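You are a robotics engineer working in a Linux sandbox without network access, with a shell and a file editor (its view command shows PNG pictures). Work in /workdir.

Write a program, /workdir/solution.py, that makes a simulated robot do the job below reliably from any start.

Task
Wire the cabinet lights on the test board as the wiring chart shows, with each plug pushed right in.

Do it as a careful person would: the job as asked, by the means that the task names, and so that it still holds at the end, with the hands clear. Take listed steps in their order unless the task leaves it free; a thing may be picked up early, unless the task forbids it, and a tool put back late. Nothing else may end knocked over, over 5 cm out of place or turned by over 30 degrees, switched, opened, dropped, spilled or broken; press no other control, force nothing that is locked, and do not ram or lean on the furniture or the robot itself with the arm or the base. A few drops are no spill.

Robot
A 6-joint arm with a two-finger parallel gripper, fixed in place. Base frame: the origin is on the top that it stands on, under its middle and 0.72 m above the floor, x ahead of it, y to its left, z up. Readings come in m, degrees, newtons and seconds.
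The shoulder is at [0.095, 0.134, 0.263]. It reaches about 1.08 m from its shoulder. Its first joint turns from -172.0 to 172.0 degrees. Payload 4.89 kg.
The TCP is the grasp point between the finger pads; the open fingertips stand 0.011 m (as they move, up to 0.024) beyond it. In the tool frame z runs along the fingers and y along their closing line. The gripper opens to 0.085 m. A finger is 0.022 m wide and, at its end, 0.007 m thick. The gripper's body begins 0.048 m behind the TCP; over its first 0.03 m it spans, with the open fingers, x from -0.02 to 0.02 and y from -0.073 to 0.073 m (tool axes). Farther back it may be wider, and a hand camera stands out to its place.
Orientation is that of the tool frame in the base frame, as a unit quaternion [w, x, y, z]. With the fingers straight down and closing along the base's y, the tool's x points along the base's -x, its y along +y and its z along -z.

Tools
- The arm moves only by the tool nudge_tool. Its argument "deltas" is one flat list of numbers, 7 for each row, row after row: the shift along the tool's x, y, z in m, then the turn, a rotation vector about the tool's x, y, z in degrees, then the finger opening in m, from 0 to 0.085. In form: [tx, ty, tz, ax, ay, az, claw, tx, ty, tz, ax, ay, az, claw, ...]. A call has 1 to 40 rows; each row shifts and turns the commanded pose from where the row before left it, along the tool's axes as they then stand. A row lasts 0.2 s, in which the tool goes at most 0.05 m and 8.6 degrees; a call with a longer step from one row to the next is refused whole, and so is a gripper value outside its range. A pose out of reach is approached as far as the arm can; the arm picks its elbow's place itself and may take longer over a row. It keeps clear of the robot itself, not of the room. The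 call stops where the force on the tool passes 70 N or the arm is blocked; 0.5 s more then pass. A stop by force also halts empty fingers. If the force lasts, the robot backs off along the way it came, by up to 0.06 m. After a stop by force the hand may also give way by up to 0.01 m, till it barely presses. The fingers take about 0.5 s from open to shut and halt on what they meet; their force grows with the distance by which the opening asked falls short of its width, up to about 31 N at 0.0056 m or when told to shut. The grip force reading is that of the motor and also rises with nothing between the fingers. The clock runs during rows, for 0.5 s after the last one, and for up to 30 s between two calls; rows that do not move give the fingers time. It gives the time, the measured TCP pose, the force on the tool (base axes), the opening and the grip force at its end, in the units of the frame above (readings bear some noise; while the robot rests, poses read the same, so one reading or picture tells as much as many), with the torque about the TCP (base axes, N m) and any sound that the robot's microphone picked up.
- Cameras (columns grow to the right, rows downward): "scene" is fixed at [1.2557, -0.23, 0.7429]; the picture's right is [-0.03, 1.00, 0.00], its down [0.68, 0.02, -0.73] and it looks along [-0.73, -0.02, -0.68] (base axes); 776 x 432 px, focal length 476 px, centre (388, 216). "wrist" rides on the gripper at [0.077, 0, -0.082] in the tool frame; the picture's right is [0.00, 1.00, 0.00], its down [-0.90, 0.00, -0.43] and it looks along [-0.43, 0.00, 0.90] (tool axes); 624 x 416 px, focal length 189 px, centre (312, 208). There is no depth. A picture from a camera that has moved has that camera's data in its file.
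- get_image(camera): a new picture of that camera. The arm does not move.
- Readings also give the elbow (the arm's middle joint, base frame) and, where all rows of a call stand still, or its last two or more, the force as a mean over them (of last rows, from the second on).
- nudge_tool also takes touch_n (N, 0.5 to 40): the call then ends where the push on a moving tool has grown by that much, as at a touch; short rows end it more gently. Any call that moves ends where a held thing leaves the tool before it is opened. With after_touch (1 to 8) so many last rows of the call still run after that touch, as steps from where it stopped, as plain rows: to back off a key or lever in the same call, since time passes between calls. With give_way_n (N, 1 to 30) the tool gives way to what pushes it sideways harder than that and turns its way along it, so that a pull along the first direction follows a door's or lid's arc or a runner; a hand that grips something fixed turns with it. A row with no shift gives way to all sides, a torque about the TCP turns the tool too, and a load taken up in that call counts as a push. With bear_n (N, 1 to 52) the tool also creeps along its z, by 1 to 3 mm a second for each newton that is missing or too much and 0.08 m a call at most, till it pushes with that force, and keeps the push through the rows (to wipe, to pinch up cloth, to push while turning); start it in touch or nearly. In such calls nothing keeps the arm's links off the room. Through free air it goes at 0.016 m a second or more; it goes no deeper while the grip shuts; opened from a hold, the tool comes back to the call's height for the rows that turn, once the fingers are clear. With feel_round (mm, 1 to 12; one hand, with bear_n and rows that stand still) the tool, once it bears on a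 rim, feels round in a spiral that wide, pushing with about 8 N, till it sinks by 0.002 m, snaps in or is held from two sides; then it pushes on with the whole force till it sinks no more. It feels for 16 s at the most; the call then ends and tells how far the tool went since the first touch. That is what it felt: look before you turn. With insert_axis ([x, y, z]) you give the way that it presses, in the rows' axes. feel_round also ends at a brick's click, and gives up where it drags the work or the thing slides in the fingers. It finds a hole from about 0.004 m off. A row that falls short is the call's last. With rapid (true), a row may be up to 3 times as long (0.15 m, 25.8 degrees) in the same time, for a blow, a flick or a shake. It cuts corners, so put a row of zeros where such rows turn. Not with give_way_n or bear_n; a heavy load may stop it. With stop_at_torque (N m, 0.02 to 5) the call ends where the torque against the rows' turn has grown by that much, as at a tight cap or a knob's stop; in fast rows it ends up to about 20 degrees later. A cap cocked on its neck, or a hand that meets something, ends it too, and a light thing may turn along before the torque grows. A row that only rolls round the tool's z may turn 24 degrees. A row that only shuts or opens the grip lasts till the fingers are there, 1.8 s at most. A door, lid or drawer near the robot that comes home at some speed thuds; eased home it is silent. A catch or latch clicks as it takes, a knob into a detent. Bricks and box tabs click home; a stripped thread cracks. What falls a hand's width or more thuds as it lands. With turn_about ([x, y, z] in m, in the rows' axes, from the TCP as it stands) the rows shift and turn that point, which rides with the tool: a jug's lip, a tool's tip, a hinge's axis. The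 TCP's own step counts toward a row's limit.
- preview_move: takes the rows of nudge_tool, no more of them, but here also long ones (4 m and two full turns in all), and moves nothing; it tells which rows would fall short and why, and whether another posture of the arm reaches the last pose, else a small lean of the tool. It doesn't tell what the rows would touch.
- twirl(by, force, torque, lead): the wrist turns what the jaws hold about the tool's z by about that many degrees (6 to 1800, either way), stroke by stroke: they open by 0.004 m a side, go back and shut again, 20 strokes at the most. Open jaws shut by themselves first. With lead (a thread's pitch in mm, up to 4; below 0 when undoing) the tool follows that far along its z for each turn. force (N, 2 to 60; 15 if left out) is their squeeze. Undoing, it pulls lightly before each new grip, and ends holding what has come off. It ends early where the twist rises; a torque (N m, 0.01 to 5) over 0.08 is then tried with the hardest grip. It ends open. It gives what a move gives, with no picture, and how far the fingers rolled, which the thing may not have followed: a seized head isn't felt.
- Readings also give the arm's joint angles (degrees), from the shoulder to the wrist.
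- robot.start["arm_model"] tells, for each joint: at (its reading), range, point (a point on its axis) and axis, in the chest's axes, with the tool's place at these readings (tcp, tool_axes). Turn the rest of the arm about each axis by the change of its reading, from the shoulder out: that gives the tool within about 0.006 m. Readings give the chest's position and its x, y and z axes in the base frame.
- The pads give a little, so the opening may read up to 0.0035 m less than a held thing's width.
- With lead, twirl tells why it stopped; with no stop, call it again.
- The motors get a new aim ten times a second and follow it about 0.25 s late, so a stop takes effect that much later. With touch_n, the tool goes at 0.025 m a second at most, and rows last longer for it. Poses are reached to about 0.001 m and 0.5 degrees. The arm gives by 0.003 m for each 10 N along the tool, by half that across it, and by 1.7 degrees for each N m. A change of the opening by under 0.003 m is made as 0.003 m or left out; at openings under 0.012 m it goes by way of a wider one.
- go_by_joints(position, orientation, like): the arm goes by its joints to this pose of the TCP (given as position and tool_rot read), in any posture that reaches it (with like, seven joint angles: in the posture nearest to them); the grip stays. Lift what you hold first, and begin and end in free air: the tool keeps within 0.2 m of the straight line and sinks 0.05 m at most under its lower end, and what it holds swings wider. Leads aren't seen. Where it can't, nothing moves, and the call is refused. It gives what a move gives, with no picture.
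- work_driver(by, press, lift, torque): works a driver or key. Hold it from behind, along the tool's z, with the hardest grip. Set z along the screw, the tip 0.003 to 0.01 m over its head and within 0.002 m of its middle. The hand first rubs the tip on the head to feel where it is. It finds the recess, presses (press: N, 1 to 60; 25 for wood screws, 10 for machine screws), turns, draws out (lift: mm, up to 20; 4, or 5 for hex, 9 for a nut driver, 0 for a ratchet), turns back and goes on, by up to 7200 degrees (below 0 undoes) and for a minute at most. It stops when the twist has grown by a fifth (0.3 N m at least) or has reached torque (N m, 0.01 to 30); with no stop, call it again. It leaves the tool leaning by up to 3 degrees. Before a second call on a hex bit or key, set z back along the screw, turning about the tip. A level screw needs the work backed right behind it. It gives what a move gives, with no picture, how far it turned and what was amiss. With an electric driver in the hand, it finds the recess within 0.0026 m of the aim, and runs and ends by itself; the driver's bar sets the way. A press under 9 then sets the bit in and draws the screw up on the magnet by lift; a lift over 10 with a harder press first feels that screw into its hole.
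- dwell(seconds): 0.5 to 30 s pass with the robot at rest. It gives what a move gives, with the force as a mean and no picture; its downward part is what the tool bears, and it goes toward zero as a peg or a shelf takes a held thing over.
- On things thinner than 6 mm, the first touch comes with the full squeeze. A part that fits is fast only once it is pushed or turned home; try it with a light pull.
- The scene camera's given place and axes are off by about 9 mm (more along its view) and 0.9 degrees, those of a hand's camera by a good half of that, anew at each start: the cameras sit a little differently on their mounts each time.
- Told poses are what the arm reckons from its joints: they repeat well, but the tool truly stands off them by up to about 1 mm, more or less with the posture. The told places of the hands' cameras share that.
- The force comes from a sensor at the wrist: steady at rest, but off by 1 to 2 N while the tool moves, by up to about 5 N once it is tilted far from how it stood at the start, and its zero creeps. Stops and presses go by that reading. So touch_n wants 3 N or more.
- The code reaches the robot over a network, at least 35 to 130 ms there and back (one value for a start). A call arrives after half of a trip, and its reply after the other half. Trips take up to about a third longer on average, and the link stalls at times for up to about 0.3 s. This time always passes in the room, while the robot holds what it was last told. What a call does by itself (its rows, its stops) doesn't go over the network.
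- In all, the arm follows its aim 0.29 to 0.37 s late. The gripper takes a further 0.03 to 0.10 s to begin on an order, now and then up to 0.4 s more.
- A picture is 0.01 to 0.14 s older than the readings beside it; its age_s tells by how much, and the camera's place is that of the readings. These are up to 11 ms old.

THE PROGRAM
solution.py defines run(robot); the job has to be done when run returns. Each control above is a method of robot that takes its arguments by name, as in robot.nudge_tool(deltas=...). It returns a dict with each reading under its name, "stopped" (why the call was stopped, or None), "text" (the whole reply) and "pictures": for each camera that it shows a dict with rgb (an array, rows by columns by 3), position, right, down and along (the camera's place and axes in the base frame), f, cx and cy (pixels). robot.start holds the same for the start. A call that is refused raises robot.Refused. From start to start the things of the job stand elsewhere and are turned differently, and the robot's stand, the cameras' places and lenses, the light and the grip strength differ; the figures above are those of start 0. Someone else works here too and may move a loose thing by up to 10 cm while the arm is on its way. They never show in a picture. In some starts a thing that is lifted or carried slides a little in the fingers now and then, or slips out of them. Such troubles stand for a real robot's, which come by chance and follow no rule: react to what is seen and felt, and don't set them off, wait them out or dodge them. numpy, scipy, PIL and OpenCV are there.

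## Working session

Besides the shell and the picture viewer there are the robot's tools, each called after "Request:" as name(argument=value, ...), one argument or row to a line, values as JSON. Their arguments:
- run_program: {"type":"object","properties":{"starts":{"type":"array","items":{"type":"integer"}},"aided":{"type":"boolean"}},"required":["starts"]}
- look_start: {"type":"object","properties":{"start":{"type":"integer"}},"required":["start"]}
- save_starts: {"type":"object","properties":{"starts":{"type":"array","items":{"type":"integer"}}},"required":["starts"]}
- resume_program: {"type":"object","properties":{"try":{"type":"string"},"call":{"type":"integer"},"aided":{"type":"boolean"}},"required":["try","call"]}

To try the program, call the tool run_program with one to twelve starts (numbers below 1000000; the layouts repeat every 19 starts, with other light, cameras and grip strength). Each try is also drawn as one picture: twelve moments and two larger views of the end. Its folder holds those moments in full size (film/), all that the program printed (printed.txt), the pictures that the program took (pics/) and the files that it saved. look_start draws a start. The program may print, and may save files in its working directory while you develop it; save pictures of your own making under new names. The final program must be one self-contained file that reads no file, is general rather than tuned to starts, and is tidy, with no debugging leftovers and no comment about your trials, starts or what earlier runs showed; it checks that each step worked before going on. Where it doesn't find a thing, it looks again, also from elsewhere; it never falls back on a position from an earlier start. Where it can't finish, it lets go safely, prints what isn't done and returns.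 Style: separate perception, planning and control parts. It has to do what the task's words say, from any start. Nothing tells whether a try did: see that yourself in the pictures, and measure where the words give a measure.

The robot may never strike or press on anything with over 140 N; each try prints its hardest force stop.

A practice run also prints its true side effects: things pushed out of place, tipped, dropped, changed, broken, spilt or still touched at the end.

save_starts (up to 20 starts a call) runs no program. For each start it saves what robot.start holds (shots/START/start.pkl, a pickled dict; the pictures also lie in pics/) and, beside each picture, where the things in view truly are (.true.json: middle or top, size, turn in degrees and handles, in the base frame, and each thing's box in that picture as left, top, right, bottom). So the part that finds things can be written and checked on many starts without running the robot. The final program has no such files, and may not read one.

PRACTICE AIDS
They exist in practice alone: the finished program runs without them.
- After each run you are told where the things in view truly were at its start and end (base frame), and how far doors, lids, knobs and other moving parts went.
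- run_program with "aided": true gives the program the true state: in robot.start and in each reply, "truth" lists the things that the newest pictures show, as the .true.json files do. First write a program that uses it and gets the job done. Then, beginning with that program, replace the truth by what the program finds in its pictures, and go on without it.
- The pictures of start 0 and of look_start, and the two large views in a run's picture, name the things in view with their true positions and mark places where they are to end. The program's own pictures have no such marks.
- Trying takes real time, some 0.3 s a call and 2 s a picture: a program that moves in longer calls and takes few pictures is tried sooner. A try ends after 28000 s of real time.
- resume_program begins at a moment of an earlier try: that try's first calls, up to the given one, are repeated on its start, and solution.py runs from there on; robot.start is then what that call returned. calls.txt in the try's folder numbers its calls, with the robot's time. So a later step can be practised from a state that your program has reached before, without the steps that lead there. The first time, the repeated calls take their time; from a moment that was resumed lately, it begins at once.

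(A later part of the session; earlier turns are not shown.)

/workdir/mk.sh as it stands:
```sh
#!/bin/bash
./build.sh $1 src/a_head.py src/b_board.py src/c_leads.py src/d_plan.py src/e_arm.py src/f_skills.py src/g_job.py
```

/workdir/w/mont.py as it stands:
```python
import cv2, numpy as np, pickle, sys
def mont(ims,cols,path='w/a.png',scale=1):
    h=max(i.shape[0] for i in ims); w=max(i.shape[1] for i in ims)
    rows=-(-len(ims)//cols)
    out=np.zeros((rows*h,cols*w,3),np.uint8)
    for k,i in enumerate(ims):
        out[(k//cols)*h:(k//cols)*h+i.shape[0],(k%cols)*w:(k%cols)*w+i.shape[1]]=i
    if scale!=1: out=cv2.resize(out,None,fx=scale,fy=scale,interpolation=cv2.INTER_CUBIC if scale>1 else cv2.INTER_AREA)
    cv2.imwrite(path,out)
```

```bash
cd /workdir; cat src/f_skills.py src/g_job.py src/z_dbg.py; cat w/lib.py
```

```text
# ======================================================================================
# Control: handling plugs
# ======================================================================================

class Hands:
    """Takes plugs, pushes them into sockets and lays them down."""

    SEARCH = 0.003 * np.array([(0, 0), (0, -1), (0, 1), (-1, 0), (1, 0), (0, -2), (0, 2),
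                               (-1, -1), (1, -1), (-1, 1), (1, 1)])

    def __init__(self, arm):
        self.arm, self.offsets = arm, {}

    def holds_plug(self):
        return 0.008 < self.arm.width < 0.014

    def choose_grip(self, plug, goal, floor):
        """The most upright grip with which the arm can bring a plug to a place, or None."""
        for lean, roll in LEANS_AND_ROLLS:
            grip = Grip.on(plug, lean, roll, floor)
            end = grip.placing(goal).shifted(x=-0.03)
            if self.arm.reaches([grip.hand.stepped(z=-0.04), grip.hand.stepped(z=0.003),
                                 *way_to(grip, goal), end, end.stepped(z=-0.04)]):
                return grip
        return None

    def take(self, grip):
        """Shuts the fingers on a plug; if that fails, the hand goes up again, open."""
        arm = self.arm
        if (arm.go(grip.hand.stepped(z=-0.04), grip.hand.stepped(z=-0.016), opening=OPENING)
                and arm.move(grip.hand, step=0.005, touch_n=5)):
            arm.grasp(0.0)
            if self.holds_plug():
                return True
        self.let_go()
        return False

    def let_go(self):
        arm = self.arm
        arm.grasp(OPENING)
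        arm.move(arm.target.stepped(z=-0.04))

    def carry(self, grip, place):
        """Brings the held plug to a place; tells whether it is still held there."""
        return self.arm.go(*way_to(grip, place)) and self.holds_plug()

    def lay_down(self, grip, spot):
        """Puts the held plug on the table, or just lets go if none is held."""
        arm = self.arm
        if self.holds_plug():
            above = grip.placing((*spot[:2], CARRY_HEIGHT))
            arm.go(arm.target.at_height(above.place[2]), above, above.shifted(z=-0.015))
            arm.move(grip.placing(spot), step=0.005, touch_n=4)
        self.let_go()

    def socket_offset(self, socket):
        """How far a socket is expected off its nominal place, going by those already filled."""
        weights = {other: np.exp(-abs(SOCKET_Y[other] - SOCKET_Y[socket]) / 0.15) for other in self.offsets}
        total = sum(weight * self.offsets[other] for other, weight in weights.items())
        return total / (sum(weights.values()) + 0.3) + np.zeros(3)

    def insert(self, grip, socket):
        """Finds the socket with the held plug and pushes the plug home."""
        arm = self.arm
        for aside in self.SEARCH:
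            mouth = before_socket(socket, 0.0) + self.socket_offset(socket) + (0.0, *aside)
            arm.follow(arm.leg(grip.placing(mouth).shifted(x=0.004), step=0.01),
                       arm.leg(grip.placing(mouth).shifted(x=0.003)))
            outcome = self.push(grip, mouth[0], PIN_LENGTH[SOCKET_COLOUR[socket]])
            #DBG dbg('push', socket, aside, outcome)
            if outcome == "home":
                arm.follow(arm.leg(arm.pose, step=0.004), arm.leg(arm.pose), pressing=True)
                home = Plug.seated(SOCKET_COLOUR[socket], socket).place
                self.offsets[socket] = np.clip(grip.plug_place(arm.pose) - home, -0.002, 0.002)
                #DBG dbg('offset', socket, np.round((grip.plug_place(arm.pose) - home) * 1000, 1))
                self.let_go()
                return True
            if not self.holds_plug():
                return False
            self.draw_back(grip, mouth[0] + (0.004 if outcome == "missed" else 0.012))
            if outcome == "jammed":
                break
        return False

    def push(self, grip, mouth, pin_length):
        """Pushes in short steps till the plug is "home", has "missed" or is "jammed"."""
        arm, depth, step, firm = self.arm, -0.003, 0.008, np.inf
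        arm.heard, idle = "", arm.force[0]
        while arm.move(arm.target.shifted(x=-step), step=0.002, pressing=True) and self.holds_plug():
            last, depth = depth, mouth - grip.plug_place(arm.pose)[0]
            force, still = arm.force[0] - idle, depth - last < 0.0005
            if "snap" in arm.heard:
                if still and force > firm:
                    return "home"
                firm, step = min(firm, force + 4.0), 0.0025
            else:
                step = 0.0035
                if (depth < 0.001 and force > 9) or (depth < 0.004 and force > 20 and still):
                    return "missed"
            if force > 54 or depth > pin_length + 0.006:
                break
        return "home" if "snap" in arm.heard and self.holds_plug() else "jammed"

    def draw_back(self, grip, x):
        """Pulls the held plug straight back till its middle is at x."""
        arm = self.arm
        for _ in range(4):
            short = x - grip.plug_place(arm.pose)[0]
            if short < 0.0015:
                break
            goal = arm.pose.place[0] + short + max(-arm.force[0], 0.0) * 0.0004
            arm.move(arm.target.shifted(x=goal - arm.target.place[0]), step=0.004, pressing=True)

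    def tug(self, point, yaw, way):
        """Pinches a cord on the table and draws it along the table."""
        arm, above = self.arm, Hand((*point, FINGER_REACH + 0.012), yaw)
        if arm.go(above.shifted(z=0.04), above, opening=0.016):
            arm.move(above.shifted(z=-0.014), step=0.003, touch_n=4)
            arm.move(arm.pose.shifted(z=0.001))
            arm.grasp(0.0)
            raised = arm.target.shifted(z=0.002)
            arm.follow(arm.leg(raised), arm.leg(raised.shifted(*way), step=0.005), touch_n=6)
        self.let_go()


# ======================================================================================
# The job
# ======================================================================================

class Job:
    """Looks, chooses the next move, makes it, and looks again, till the chart is met."""

    SWEEPS = ((0.24, -0.03, -0.3), (-0.4, -0.17, 0.08, 0.33), (0.18, -0.1, -0.35))

    def __init__(self, robot):
        self.arm, self.bench = Arm(robot), Bench()
        self.hands = Hands(self.arm)
        self.sweeps = itertools.cycle(self.SWEEPS)
        self.setbacks = []

    def rise(self, height):
        """Goes up and outward alike, which keeps the upper arm from swinging back."""
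        arm = self.arm
        up = max(height - arm.pose.place[2], 0.0)
        outward = heading(np.radians(arm.reading["joint angles"][0]) - arm.frame.yaw)
        arm.move(arm.drawn_in(arm.target.shifted(*up * outward, up), 0.8))

    def find_board(self):
        """Finds the board roughly from afar, then exactly, along with the wrist camera's seat."""
        arm, scene = self.arm, self.arm.reading["pictures"]["scene"]
        self.rise(0.3)
        rough = spot_board(scene) or spot_board(arm.picture("scene"))
        if not rough:
            x, y, _ = View(scene).on_level(np.array([(scene["cx"], scene["cy"])]), 0.0)[0]
            rough = Frame(x, y, arm.pose.yaw)
        for attempt in range(3):
            arm.frame = rough
            arm.go(arm.target.at_height(max(arm.target.place[2], 0.3)),
                   arm.drawn_in(Hand((0.04, 0.05 * attempt, 0.3)), 0.8), opening=OPENING)
            seen = spot_board(arm.picture(), from_hand=True) or spot_board(arm.picture("scene"))
            if seen:
                rough = arm.frame = seen
                if self.measure_board(0.125 + 0.015 * attempt):
                    return True
        return False

    def measure_board(self, height):
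        def camera_over(y, yaw=0.0):
            return arm.drawn_in(Hand((*(-0.035, y) + 0.077 * heading(yaw), height), yaw), 0.89)

        arm, pictures = self.arm, []
        turned = min((camera_over(0.02 * s, s * np.pi / 2) for s in (-1, 1)),
                     key=lambda hand: abs(arm.wrist_angle(hand)))
        for hand in (turned, camera_over(-0.22), camera_over(0.0), camera_over(0.23)):
            arm.go(hand)
            pictures.append(arm.picture())
        mount = fit_mount(pictures, arm.frame)
        frame = mount is not None and fit_board(pictures[1:], arm.frame, mount)
        #DBG dbg('board', frame, mount)
        if frame:
            arm.frame, arm.mount = frame, mount
        return bool(frame)

    def glance(self, y, height=0.183):
        """Looks at the strip of the table round y."""
        arm = self.arm
        arm.go(arm.target.at_height(max(arm.target.place[2], 0.09)),
               arm.drawn_in(Hand((0.172, np.clip(y, -0.4, 0.33), height)), 0.895), opening=OPENING)
        self.bench.update(arm.view())
        #DBG dbg_bench(self.bench)

    def sweep(self):
        """Looks at the whole table, from other places each time."""
        stations = next(self.sweeps)
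        for y in sorted(stations, reverse=bool(self.arm.pose.place[1] > 0)):
            self.glance(y)

    def look_closely(self, plug, lean):
        """A plug's exact pose from two close views, or None if it no longer lies there."""
        arm, tops = self.arm, []
        middle = arm.drawn_in(Grip.on(plug, lean, 0.0, 0.0).hand.stepped(x=-0.06, z=-0.07), 0.85)
        hands = sorted((middle.stepped(y=side) for side in (-0.05, 0.05)),
                       key=lambda hand: np.linalg.norm(hand.place - arm.pose.place))
        for hand in hands:
            arm.go(hand, opening=OPENING)
            tops.append(TopView(arm.view(), plug.place, 0.07, 0.0005))
            #DBG dbg_tag('close', plug.colour, plug.place, plug.yaw)
        guesses = [found for top in tops for found in find_plugs(top)
                   if found.colour == plug.colour and found.distance(plug) < 0.015]
        fits = [fit_plug(tops, guess) for guess in guesses]
        pose, misfit = min(fits, key=lambda fit: fit[1], default=(None, 1.0))
        #DBG dbg('close', [(np.round(p.place * 1000, 1).tolist(), round(np.degrees(p.yaw), 1), round(np.degrees(p.pitch), 1), round(m, 3), round(p.swell * 1000, 2)) for p, m in fits])
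        return pose if misfit < 0.25 else None

    def setbacks_of(self, plug):
        return sum(plug.distance(earlier) < 0.01 for earlier in self.setbacks)

    def plug_in(self, plug, socket):
        """Tries to bring a loose plug home in a socket."""
        bench, hands = self.bench, self.hands
        goal = before_socket(socket, 0.008) + hands.socket_offset(socket)
        grip = hands.choose_grip(plug, goal, 0.0015)
        pose = grip and self.look_closely(plug, grip.lean)
        if grip and not pose:
            return False
        crowd = pose and crowding(bench, plug, pose)
        on_top = pose and pose.place[2] > PLUG_HALF_WIDTH + 0.0015
        #DBG dbg('crowd', crowd, on_top, grip and np.degrees([grip.lean, grip.hand.roll]))
        if not grip or (crowd in ("plug", "cord across") and not on_top) or self.setbacks_of(plug) > 1:
            point, yaw = tug_point(bench, plug)
            hands.tug(point, yaw, 0.04 * heading(yaw))
            return False
        grip = Grip.on(pose, grip.lean, grip.hand.roll, 0.0042 if crowd else 0.0015)
        if not hands.take(grip):
            return False
        if hands.carry(grip, goal) and hands.insert(grip, socket):
            bench.seat(plug, socket)
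            return True
        hands.lay_down(grip, free_spot(bench, plug))
        return False

    def unplug(self, plug):
        """Takes a plug out of a socket where it doesn't belong."""
        grip = self.hands.choose_grip(plug, before_socket(plug.socket, 0.01), 0.0)
        if grip and self.hands.take(grip):
            self.hands.draw_back(grip, before_socket(plug.socket, 0.01)[0])
            self.hands.lay_down(grip, free_spot(self.bench, plug))
            self.bench.plugs.remove(plug)

    def next_move(self):
        def cost(move):
            travel = abs(move.plug.place[1] - self.arm.pose.place[1])
            return move.cost + 2.0 * travel + 4.0 * self.setbacks_of(move.plug)

        return min(possible_moves(self.bench), key=cost, default=None)

    def wire(self):
        bench = self.bench
        self.sweep()
        for _ in range(45):
            if len(bench.plugs) != len(SOCKET_Y):
                self.sweep()
            move = self.next_move()
            #DBG dbg('MOVE', move and (round(move.cost, 1), move.plug.colour, move.plug.place.round(3), round(np.degrees(move.plug.yaw)), move.socket))
            if not move:
                if len(bench.seated) == len(SOCKET_Y):
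                    return
                self.sweep()
                continue
            plug, lead = move.plug, bench.lead_of(move.plug)
            involved = [end.place[1] for end in lead.plugs] + [SOCKET_Y.get(move.socket, plug.place[1])]
            if not move.socket:
                self.unplug(plug)
            elif not self.plug_in(plug, move.socket):
                self.setbacks.append(plug)
            self.glance((min(involved) + max(involved)) / 2)

    def undone(self):
        return [f"{colour} lead {first} - {second}" for colour, first, second in CHART
                if not {first, second} <= self.bench.seated.keys()]


def run(robot):
    job = Job(robot)
    try:
        if job.find_board():
            job.wire()
        else:
            print("The test board was not found.")
    finally:
        job.hands.let_go()
        #DBG dbg_save()
    undone = job.undone()
    print("Not done: " + "; ".join(undone) if undone else "All leads are plugged in as the chart shows.")


import pickle as _pickle, time as _time
_LOG=[]; _TXT=open('dbg.txt','w')
def dbg(*a): print(*a,file=_TXT,flush=True)
def dbg_move(arm):
    m=arm.reading; p=arm.pose; t=arm.target
    extra={k:v for k,v in m.items() if k in ('heard',)}
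    dbg('  mv t%.1f'%m['t'],np.round(p.place*1000,1).tolist(),'ylr %.1f %.1f %.1f'%tuple(np.degrees([p.yaw,p.lean,p.roll])),'off',np.round((p.place-t.place)*1000,1).tolist(),'F',np.round(arm.force,1).tolist(),'w',m['width'],m['stopped'] or '',extra or '')
def dbg_picture(arm,picture,camera):
    _LOG.append(dict(pic={k:v for k,v in picture.items()},cam=camera,frame=(arm.frame.x,arm.frame.y,arm.frame.yaw),mount=np.array(arm.mount),read={k:v for k,v in arm.reading.items() if k not in('pictures','text','arm_model')},tag=None))
    dbg('  pic',len(_LOG)-1,camera)
def dbg_tag(*a): _LOG[-1]['tag']=a
def dbg_save():
    for e in _LOG:
        if isinstance(e['pic']['rgb'],np.ndarray) and e['pic']['rgb'].ndim==3: e['pic']['rgb']=cv2.imencode('.png',e['pic']['rgb'])[1].tobytes()
    _pickle.dump(_LOG,open('log.pkl','wb'))
def dbg_bench(b):
    dbg_tag('glance',list(b.seated))
    nm=lambda p: p.socket or '(%.0f,%.0f)'%tuple(p.place[:2]*1000)
    dbg('bench',len(b.plugs),' | '.join('%s %s-%s %.0f/%.0f'%(l.plugs[0].colour[:3],nm(l.plugs[0]),nm(l.plugs[1]),l.cost,l.certainty) for l in b.leads), 'UNPAIRED %s'%[p.colour+nm(p) for p in b.plugs if not b.lead_of(p)] if 2*len(b.leads)!=len(b.plugs) else '')
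import pickle,numpy as np,sys,cv2,glob,json
sys.path.insert(0,'/workdir'); sys.path.insert(0,'/workdir/w')
from mont import mont
np.set_printoptions(precision=3,suppress=True,linewidth=200)
import types
def module(*files):
    m=types.ModuleType('S'); sys.modules['S']=m
    src=''.join(open('/workdir/src/'+f).read() for f in files).replace('#DBG ','')
    open('/workdir/w/_cat.py','w').write(src)
    exec(compile(src,'/workdir/w/_cat.py','exec'),m.__dict__); return m
def load(path):
    L=pickle.load(open(path,'rb'))
    for e in L:
        if isinstance(e['pic']['rgb'],bytes): e['pic']['rgb']=cv2.imdecode(np.frombuffer(e['pic']['rgb'],np.uint8),1)
    return L
def bgr(a): return np.ascontiguousarray(np.uint8(np.clip(a,0,255))[...,::-1])
def surveys():
    for d in sorted(glob.glob('runs/009_*')+glob.glob('runs/010_*')+['runs/008_start19','runs/008_start26'],key=lambda d:d[-2:]):
        try: L=load(d+'/log.pkl')
        except Exception: continue
        if len(L)>=7: yield d[-2:],L

COL=[(0,0,255),(255,0,255),(0,160,255),(255,128,0),(0,120,0),(128,0,128),(0,255,255),(255,255,0)]
def draw(top,plugs,leads):
    im=bgr(top.view.sample(top.grid))
    px=lambda q:tuple(int(round(v)) for v in ((q-top.grid[0,0,:2])/top.step)[::-1])
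    for k,l in enumerate(leads):
        cv2.polylines(im,[np.array([px(q) for q in l.cord])],False,COL[k%8],1)
        cv2.putText(im,'%.0f/%.0f'%(l.cost,l.certainty),px(l.cord[len(l.cord)//2]+(0.012,-0.02)),0,0.4,COL[k%8],1)
    for p in plugs:
        cv2.line(im,px(top.flat(p.place)),px(top.flat(p.tail)),(0,0,255),1); cv2.circle(im,px(top.flat(p.place)),2,(0,200,0) if p.socket else (0,200,255),-1)
    return im
```

```bash
cd /workdir; ./mk.sh dbg; ls runs; nproc
```

```text
002_start3
003_start1
004_start1
005_start1
006_start1
007_start1
008_start19
008_start22
008_start26
009_start20
009_start22
009_start23
009_start24
009_start25
009_start27
009_start28
009_start29
010_start31
010_start32
010_start33
010_start34
010_start35
010_start36
010_start37
010_start40
2
```

Request:
run_program(
  starts=[20,28],
)

```text
start 20: the program ran to its end; ended at 480 s after 346 calls; force stops 0; side effects: none; picture: runs/011_start20/film.png
truly, at the start (base frame, m): white lead middle [0.446, 0.19, 0.002]; white plug middle [0.352, 0.173, 0.006], turned 82.0 degrees; white plug middle [0.361, 0.232, 0.006], turned 82.0 degrees; white lead middle [0.35, 0.265, 0.002]; white plug middle [0.259, 0.29, 0.006], turned 56.0 degrees; white plug middle [0.292, 0.34, 0.006], turned 56.0 degrees; white lead middle [0.341, 0.418, 0.002]; white plug middle [0.249, 0.394, 0.006], turned 86.0 degrees; white plug middle [0.253, 0.454, 0.006], turned 86.0 degrees; black lead middle [0.349, 0.586, 0.002]; black plug middle [0.273, 0.528, 0.006], turned 109.0 degrees; black plug middle [0.254, 0.585, 0.006], turned 109.0 degrees; blue lead middle [0.394, 0.639, 0.004]; blue plug middle [0.298, 0.648, 0.006], turned 65.0 degrees; blue plug middle [0.321, 0.704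, 0.006], turned 67.0 degrees; white lead middle [0.401, 0.79, 0.002]
truly, at the end (base frame, m): white lead middle [0.293, 0.211, 0.012]; white plug middle [0.203, 0.189, 0.026], turned 90.0 degrees; white plug middle [0.205, 0.246, 0.025], turned 90.0 degrees; white lead middle [0.293, 0.31, 0.012]; white plug middle [0.203, 0.284, 0.026], turned 90.0 degrees; white plug middle [0.203, 0.341, 0.026], turned 90.0 degrees; white lead middle [0.26, 0.437, 0.056]; white plug middle [0.203, 0.379, 0.026], turned 90.0 degrees; white plug middle [0.203, 0.527, 0.026], turned 88.0 degrees; black lead middle [0.29, 0.508, 0.014]; black plug middle [0.203, 0.45, 0.027], turned 90.0 degrees; black plug middle [0.203, 0.566, 0.027], turned 90.0 degrees; blue lead middle [0.291, 0.66, 0.013]; blue plug middle [0.201, 0.604, 0.026], turned 90.0 degrees; blue plug middle [0.201, 0.715, 0.026], turned 90.0 degrees; white lead middle [0.288, 0.713, 0.016]
All leads are plugged in as the chart shows.

start 28: the program ran to its end; ended at 423 s after 323 calls; force stops 0; side effects: none; picture: runs/011_start28/film.png
truly, at the start (base frame, m): white lead middle [0.343, 0.188, 0.002]; white plug middle [0.269, 0.128, 0.006], turned 111.0 degrees; white plug middle [0.248, 0.184, 0.006], turned 111.0 degrees; white lead middle [0.35, 0.299, 0.002]; white plug middle [0.255, 0.307, 0.006], turned 67.0 degrees; white plug middle [0.279, 0.362, 0.006], turned 67.0 degrees; white lead middle [0.398, 0.433, 0.002]; white plug middle [0.303, 0.421, 0.006], turned 79.0 degrees; white plug middle [0.315, 0.48, 0.006], turned 79.0 degrees; black lead middle [0.368, 0.552, 0.002]; black plug middle [0.28, 0.516, 0.006], turned 93.0 degrees; black plug middle [0.277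, 0.576, 0.006], turned 93.0 degrees; blue lead middle [0.407, 0.65, 0.002]; blue plug middle [0.31, 0.638, 0.006], turned 79.0 degrees; blue plug middle [0.322, 0.697, 0.006], turned 79.0 degrees; white lead middle [0.35, 0.754, 0.002]
truly, at the end (base frame, m): white lead middle [0.292, 0.218, 0.013]; white plug middle [0.203, 0.189, 0.026], turned 90.0 degrees; white plug middle [0.203, 0.246, 0.026], turned 90.0 degrees; white lead middle [0.292, 0.312, 0.013]; white plug middle [0.203, 0.284, 0.026], turned 90.0 degrees; white plug middle [0.203, 0.341, 0.026], turned 90.0 degrees; white lead middle [0.287, 0.452, 0.015]; white plug middle [0.203, 0.379, 0.026], turned 90.0 degrees; white plug middle [0.203, 0.528, 0.026], turned 90.0 degrees; black lead middle [0.29, 0.508, 0.014]; black plug middle [0.203, 0.45, 0.026], turned 90.0 degrees; black plug middle [0.203, 0.566, 0.027], turned 90.0 degrees; blue lead middle [0.291, 0.659, 0.012]; blue plug middle [0.201, 0.604, 0.026], turned 90.0 degrees; blue plug middle [0.201, 0.715, 0.026], turned 90.0 degrees; white lead middle [0.288, 0.714, 0.015]
All leads are plugged in as the chart shows.
```

View /workdir/runs/011_start20/film.png

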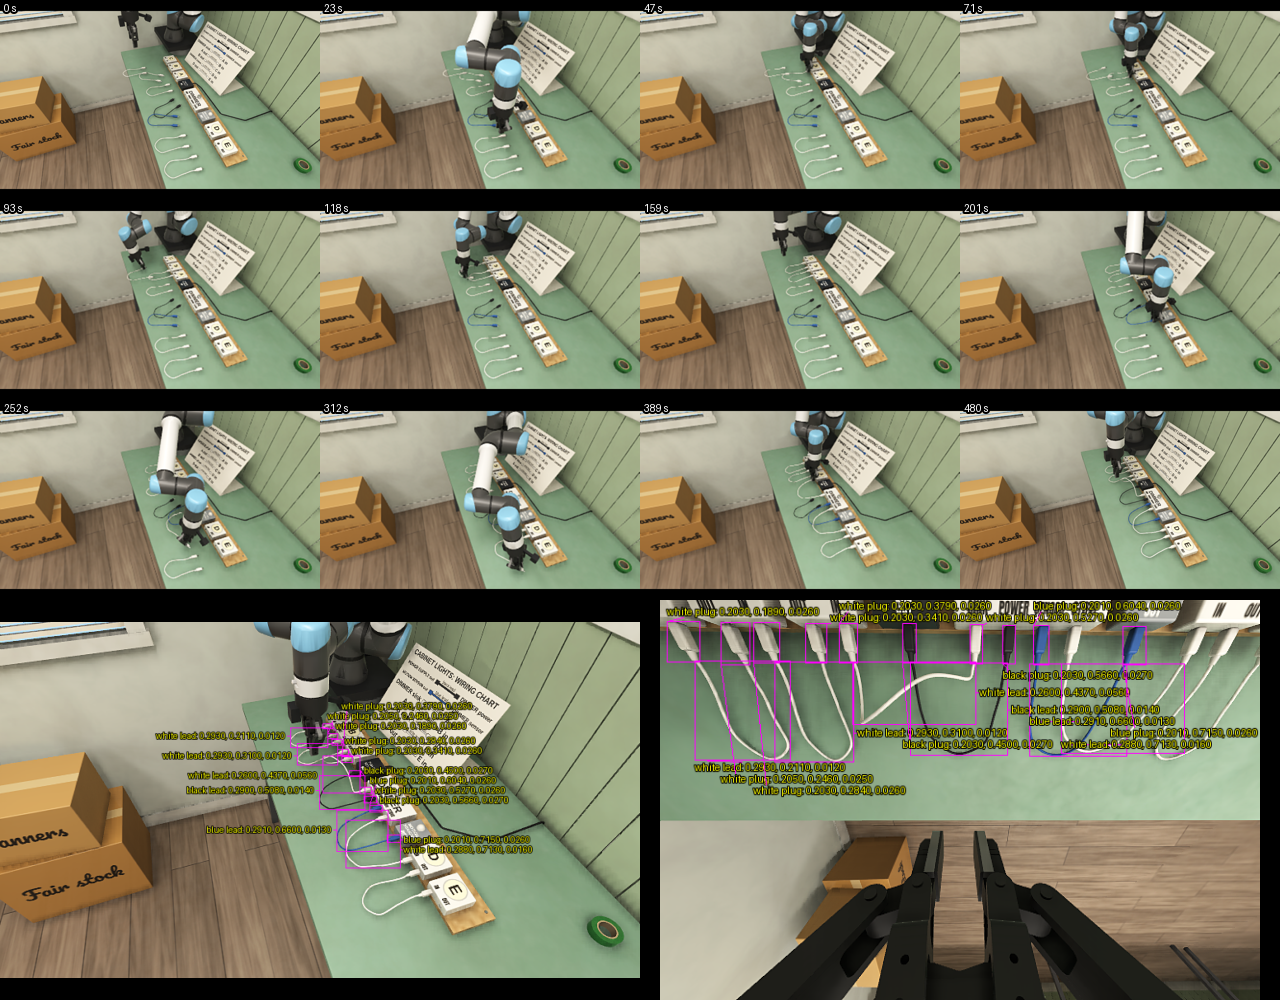

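```bash
cd /workdir; ls runs/011_start20 runs/011_start20/film; grep -v '^  mv\|^  pic' runs/011_start20/dbg.txt | cut -c1-330
```

```text
runs/011_start20:
calls.txt
dbg.txt
film
film.png
log.pkl
pics
printed.txt
solution.py

runs/011_start20/film:
00_0s.png
01_23s.png
02_47s.png
03_71s.png
04_93s.png
05_118s.png
06_159s.png
07_201s.png
08_252s.png
09_312s.png
10_389s.png
11_480s.png
spot 0.7045947 0.18999999999997008 0.5849999999999693 0.0
spot 0.67558044 0.18999999999997008 0.5799999999999694 0.0
board Frame(x=np.float64(0.18811877433885626), y=np.float64(0.5851155837256171), yaw=np.float64(-0.0005817140020630512)) [-0.00038194 -0.00520686  0.001334   -0.00501674  0.01025944 -0.00141411]
bench 6 whi (120,188)-(129,247) 27/53 | whi (114,308)-(120,367) 21/59 | blu (112,60)-(135,117) 6/74 
bench 11 whi (120,188)-(129,247) 22/58 | whi (114,308)-(120,367) 16/64 | whi (60,-191)-(64,-130) 11/69 | bla (64,-0)-(84,-57) 14/66 | blu (135,118)-(114,61) 11/69 UNPAIRED ['white(104,-246)']
bench 14 whi (120,188)-(129,247) 22/58 | whi (114,308)-(120,367) 16/64 | whi (70,-295)-(104,-244) 13/67 | whi (163,-412)-(175,-354) 40/40 | whi (58,-189)-(64,-128) 10/70 | bla (64,-0)-(84,-57) 9/71 | blu (135,118)-(114,61) 11/69 
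MOVE (np.float64(0.2), 'white', array([ 0.07 , -0.295,  0.006]), -30, 'B in')
close [([70.4, -295.0, 7.7], np.float64(-33.9), np.float64(-0.5), np.float64(0.142), np.float64(-0.67)), ([70.4, -295.0, 7.7], np.float64(-33.9), np.float64(-0.5), np.float64(0.142), np.float64(-0.67))]
crowd None True [0. 0.]
push B in [0. 0.] home
offset B in [ 2.3 -0.1  0.5]
bench 14 whi B in-(104,-243) 9/71 | whi (120,188)-(129,247) 22/58 | whi (114,308)-(120,367) 16/64 | whi (165,-412)-(157,-339) 30/50 | whi (59,-190)-(64,-129) 8/72 | bla (64,-0)-(84,-60) 7/73 | blu (135,118)-(114,61) 11/69 
MOVE (-6.0, 'white', array([ 0.104, -0.243,  0.006]), -30, 'A out')
close [([103.3, -243.4, 8.0], np.float64(-30.7), np.float64(-0.2), np.float64(0.143), np.float64(-0.68)), ([103.3, -243.4, 8.0], np.float64(-30.7), np.float64(-0.2), np.float64(0.143), np.float64(-0.68))]
crowd None True [0. 0.]
push A out [0. 0.] home
offset A out [ 1.8 -0.1  1.4]
bench 14 whi B in-A out 8/72 | whi (120,188)-(129,247) 22/58 | whi (114,308)-(120,367) 16/64 | whi (163,-414)-(141,-298) 33/47 | whi (60,-191)-(64,-130) 10/70 | bla (64,-0)-(84,-61) 8/72 | blu (135,118)-(114,61) 11/69 
MOVE (np.float64(0.4), 'white', array([ 0.163, -0.414,  0.006]), 15, 'C in')
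close [([163.8, -411.0, 7.2], np.float64(10.0), np.float64(0.7), np.float64(0.129), np.float64(-0.57)), ([163.8, -411.0, 7.2], np.float64(10.0), np.float64(0.7), np.float64(0.129), np.float64(-0.57))]
crowd None False [20.  0.]
push C in [0. 0.] home
offset C in [ 3.2 -0.2  1.3]
bench 14 whi B in-A out 13/67 | whi C in-(139,-291) 9/71 | whi (120,188)-(129,247) 22/58 | whi (114,308)-(120,367) 16/64 | whi (64,-130)-(60,-189) 11/69 | bla (64,-0)-(84,-61) 8/72 | blu (135,118)-(114,61) 11/69 
MOVE (-5.0, 'white', array([ 0.139, -0.291,  0.006]), -15, 'B out')
close [([142.0, -293.2, 7.5], np.float64(-12.5), np.float64(1.1), np.float64(0.101), np.float64(-0.35)), ([142.0, -293.2, 7.5], np.float64(-12.5), np.float64(1.1), np.float64(0.101), np.float64(-0.35))]
crowd cord across False [0. 0.]
bench 14 whi B in-A out 8/72 | whi C in-(184,-294) 16/64 | whi (120,188)-(129,247) 22/58 | whi (114,308)-(120,367) 16/64 | whi (59,-188)-(64,-127) 11/69 | bla (64,-0)-(84,-61) 8/72 | blu (135,118)-(114,61) 11/69 
MOVE (-6.0, 'white', array([ 0.184, -0.294,  0.006]), -67, 'B out')
close [([183.2, -295.4, 6.8], np.float64(-67.4), np.float64(-0.2), np.float64(0.109), np.float64(-0.48)), ([183.2, -295.4, 6.8], np.float64(-67.4), np.float64(-0.2), np.float64(0.109), np.float64(-0.48))]
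crowd None False [0. 0.]
push B out [0. 0.] home
offset B out [-1. -0. -1.]
bench 14 whi B in-A out 9/71 | whi C in-B out 8/72 | whi (120,188)-(129,247) 22/58 | whi (114,308)-(120,367) 16/64 | whi (59,-188)-(64,-127) 8/72 | bla (64,-0)-(84,-61) 8/72 | blu (135,118)-(114,61) 11/69 
MOVE (np.float64(1.9), 'blue', array([0.114, 0.061, 0.006]), -22, 'DIMMER sensor')
close [([111.4, 61.5, 7.3], np.float64(-24.6), np.float64(1.8), np.float64(0.094), np.float64(-0.42)), ([111.4, 61.5, 7.3], np.float64(-24.6), np.float64(1.8), np.float64(0.094), np.float64(-0.42))]
crowd None False [0. 0.]
push DIMMER sensor [0. 0.] home
offset DIMMER sensor [1.4 0.  1.8]
bench 14 whi B in-A out 9/71 | whi C in-B out 8/72 | whi (114,308)-(120,367) 16/64 | whi (59,-188)-(64,-131) 4/76 | whi (120,190)-(127,251) 8/72 | bla (86,-56)-(62,-1) 7/73 | blu DIMMER sensor-(129,117) 5/75 
MOVE (-6.0, 'blue', array([0.129, 0.117, 0.006]), -60, 'MOTION SENSOR out')
close [([128.2, 117.3, 6.6], np.float64(-54.1), np.float64(1.0), np.float64(0.09), np.float64(-0.39)), ([128.2, 117.3, 6.6], np.float64(-54.1), np.float64(1.0), np.float64(0.09), np.float64(-0.39))]
crowd None False [0. 0.]
push MOTION SENSOR out [0. 0.] home
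offset MOTION SENSOR out [1.3 0.  1.1]
bench 14 whi B in-A out 9/71 | whi C in-B out 8/72 | whi (114,308)-(120,367) 16/64 | whi (59,-188)-(64,-132) 4/76 | whi (122,189)-(129,250) 12/68 | bla (84,-57)-(64,-0) 4/76 | blu DIMMER sensor-MOTION SENSOR out 6/74 
MOVE (np.float64(0.0), 'white', array([0.122, 0.189, 0.006]), -8, 'DIMMER stove')
close [([119.1, 188.1, 6.9], np.float64(-7.7), np.float64(-0.7), np.float64(0.118), np.float64(-0.54)), ([119.1, 188.1, 6.9], np.float64(-7.7), np.float64(-0.8), np.float64(0.118), np.float64(-0.54))]
crowd None False [0. 0.]
push DIMMER stove [0. 0.] home
offset DIMMER stove [ 2.1 -0.2  1.4]
bench 14 whi B in-A out 9/71 | whi C in-B out 8/72 | whi DIMMER stove-(121,239) 10/70 | whi (59,-188)-(64,-132) 4/76 | whi (116,308)-(121,369) 10/70 | bla (84,-56)-(64,1) 3/77 | blu DIMMER sensor-MOTION SENSOR out 8/72 
MOVE (-6.0, 'white', array([0.121, 0.239, 0.006]), -75, 'D in')
close [([119.8, 239.1, 7.6], np.float64(-71.6), np.float64(-0.5), np.float64(0.135), np.float64(-0.65)), ([119.8, 239.1, 7.6], np.float64(-71.6), np.float64(-0.5), np.float64(0.135), np.float64(-0.65))]
crowd None True [0. 0.]
push D in [0. 0.] home
offset D in [ 2.3 -0.3  1.7]
bench 14 whi B in-A out 9/71 | whi C in-B out 8/72 | whi DIMMER stove-D in 11/69 | whi (59,-188)-(64,-132) 4/76 | whi (121,369)-(116,307) 10/70 | bla (82,-57)-(64,0) 2/78 | blu DIMMER sensor-MOTION SENSOR out 7/73 
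MOVE (np.float64(0.0), 'white', array([0.116, 0.307, 0.006]), -8, 'D out')
close [([115.4, 306.0, 6.6], np.float64(-6.4), np.float64(3.1), np.float64(0.245), np.float64(-1.06)), ([115.4, 306.0, 6.6], np.float64(-6.4), np.float64(3.1), np.float64(0.245), np.float64(-1.06))]
crowd None False [0. 0.]
push D out [0. 0.] home
offset D out [ 1.7 -0.2  0.4]
bench 14 whi B in-A out 9/71 | whi C in-B out 8/72 | whi DIMMER stove-D in 12/68 | whi D out-(115,362) 10/70 | whi (59,-188)-(64,-132) 4/76 | bla (82,-57)-(64,0) 2/78 | blu DIMMER sensor-MOTION SENSOR out 7/73 
MOVE (-6.0, 'white', array([0.115, 0.362, 0.006]), -60, 'E in')
close [([113.3, 362.3, 7.6], np.float64(-56.4), np.float64(0.5), np.float64(0.218), np.float64(-0.91)), ([113.3, 362.3, 7.6], np.float64(-56.4), np.float64(0.5), np.float64(0.218), np.float64(-0.91))]
crowd None True [20.  0.]
push E in [0. 0.] home
offset E in [ 2.9 -0.2  1.8]
bench 14 whi B in-A out 9/71 | whi C in-B out 8/72 | whi DIMMER stove-D in 11/69 | whi D out-E in 5/75 | whi (59,-188)-(64,-132) 4/76 | bla (82,-57)-(64,0) 2/78 | blu DIMMER sensor-MOTION SENSOR out 6/74 
MOVE (np.float64(3.0), 'white', array([ 0.064, -0.132,  0.006]), -8, 'DIMMER sink')
close [([65.2, -131.4, 6.8], np.float64(-4.9), np.float64(-0.5), np.float64(0.12), np.float64(-0.55)), ([65.2, -131.4, 6.8], np.float64(-4.9), np.float64(-0.5), np.float64(0.12), np.float64(-0.55))]
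crowd None False [0. 0.]
push DIMMER sink [0. 0.] home
offset DIMMER sink [ 2.  -0.2  1.4]
bench 13 whi B in-A out 4/76 | whi C in-B out 8/72 | whi DIMMER stove-D in 7/73 | whi D out-E in 5/75 | whi DIMMER sink-(57,-188) 9/71 | blu DIMMER sensor-MOTION SENSOR out 5/75 UNPAIRED ['black(66,-1)']
bench 13 whi B in-A out 10/70 | whi C in-B out 9/71 | whi DIMMER stove-D in 7/73 | whi D out-E in 5/75 | whi DIMMER sink-(57,-185) 9/71 | blu DIMMER sensor-MOTION SENSOR out 5/75 UNPAIRED ['black(66,-1)']
bench 14 whi B in-A out 6/74 | whi C in-B out 5/75 | whi DIMMER stove-D in 7/73 | whi D out-E in 5/75 | whi DIMMER sink-(59,-186) 8/72 | bla (64,1)-(80,-60) 12/68 | blu DIMMER sensor-MOTION SENSOR out 6/74 
bench 14 whi B in-A out 6/74 | whi C in-B out 5/75 | whi DIMMER stove-D in 11/69 | whi D out-E in 4/76 | whi DIMMER sink-(59,-186) 9/71 | bla (66,0)-(86,-55) 5/75 | blu DIMMER sensor-MOTION SENSOR out 8/72 
bench 14 whi B in-A out 6/74 | whi C in-B out 5/75 | whi DIMMER stove-D in 9/71 | whi D out-E in 8/72 | whi DIMMER sink-(59,-186) 9/71 | bla (66,0)-(86,-55) 5/75 | blu DIMMER sensor-MOTION SENSOR out 6/74 
MOVE (-6.0, 'white', array([ 0.059, -0.186,  0.006]), 30, 'A in')
close [([58.1, -186.7, 6.7], np.float64(31.4), np.float64(-0.1), np.float64(0.124), np.float64(-0.55)), ([58.1, -186.7, 6.7], np.float64(31.4), np.float64(-0.1), np.float64(0.124), np.float64(-0.55))]
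crowd None False [0. 0.]
push A in [0. 0.] home
offset A in [ 1.9 -0.2  1.5]
bench 14 whi B in-A out 5/75 | whi C in-B out 7/73 | whi DIMMER stove-D in 7/73 | whi D out-E in 8/72 | whi DIMMER sink-A in 14/66 | bla (64,-0)-(86,-57) 3/77 | blu DIMMER sensor-MOTION SENSOR out 6/74 
MOVE (np.float64(4.9), 'black', array([ 0.064, -0.   ,  0.006]), 15, 'DIMMER power')
close [([65.5, 0.1, 5.2], np.float64(18.0), np.float64(-2.1), np.float64(0.15), np.float64(-0.71)), ([65.5, 0.1, 5.2], np.float64(18.0), np.float64(-2.1), np.float64(0.15), np.float64(-0.71))]
crowd cord beside False [0. 0.]
push DIMMER power [0. 0.] home
offset DIMMER power [ 1.9 -0.3  0.7]
bench 14 whi B in-A out 5/75 | whi C in-B out 7/73 | whi DIMMER stove-D in 7/73 | whi D out-E in 8/72 | whi DIMMER sink-A in 12/68 | bla DIMMER power-(84,-58) 5/75 | blu DIMMER sensor-MOTION SENSOR out 7/73 
MOVE (3.0, 'black', array([ 0.084, -0.058,  0.006]), 15, 'POWER SUPPLY out')
close [([83.1, -59.4, 5.2], np.float64(16.3), np.float64(-2.4), np.float64(0.081), np.float64(-0.04)), ([83.1, -59.4, 5.2], np.float64(16.3), np.float64(-2.4), np.float64(0.081), np.float64(-0.04))]
crowd cord across False [0. 0.]
bench 14 whi B in-A out 4/76 | whi C in-B out 7/73 | whi DIMMER stove-D in 7/73 | whi D out-E in 8/72 | whi DIMMER sink-A in 12/68 | bla DIMMER power-(114,-67) 13/67 | blu DIMMER sensor-MOTION SENSOR out 9/71 
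MOVE (-5.0, 'black', array([ 0.114, -0.067,  0.006]), 38, 'POWER SUPPLY out')
close [([114.3, -67.3, 4.5], np.float64(38.5), np.float64(1.2), np.float64(0.09), np.float64(-0.28)), ([114.3, -67.3, 4.5], np.float64(38.5), np.float64(1.2), np.float64(0.09), np.float64(-0.28))]
crowd cord beside False [0. 0.]
push POWER SUPPLY out [0. 0.] home
offset POWER SUPPLY out [ 1.1 -0.4 -0.6]
bench 14 whi B in-A out 6/74 | whi C in-B out 7/73 | whi DIMMER stove-D in 7/73 | whi D out-E in 8/72 | whi DIMMER sink-A in 27/53 | bla DIMMER power-POWER SUPPLY out 9/71 | blu DIMMER sensor-MOTION SENSOR out 8/72 
MOVE None
```

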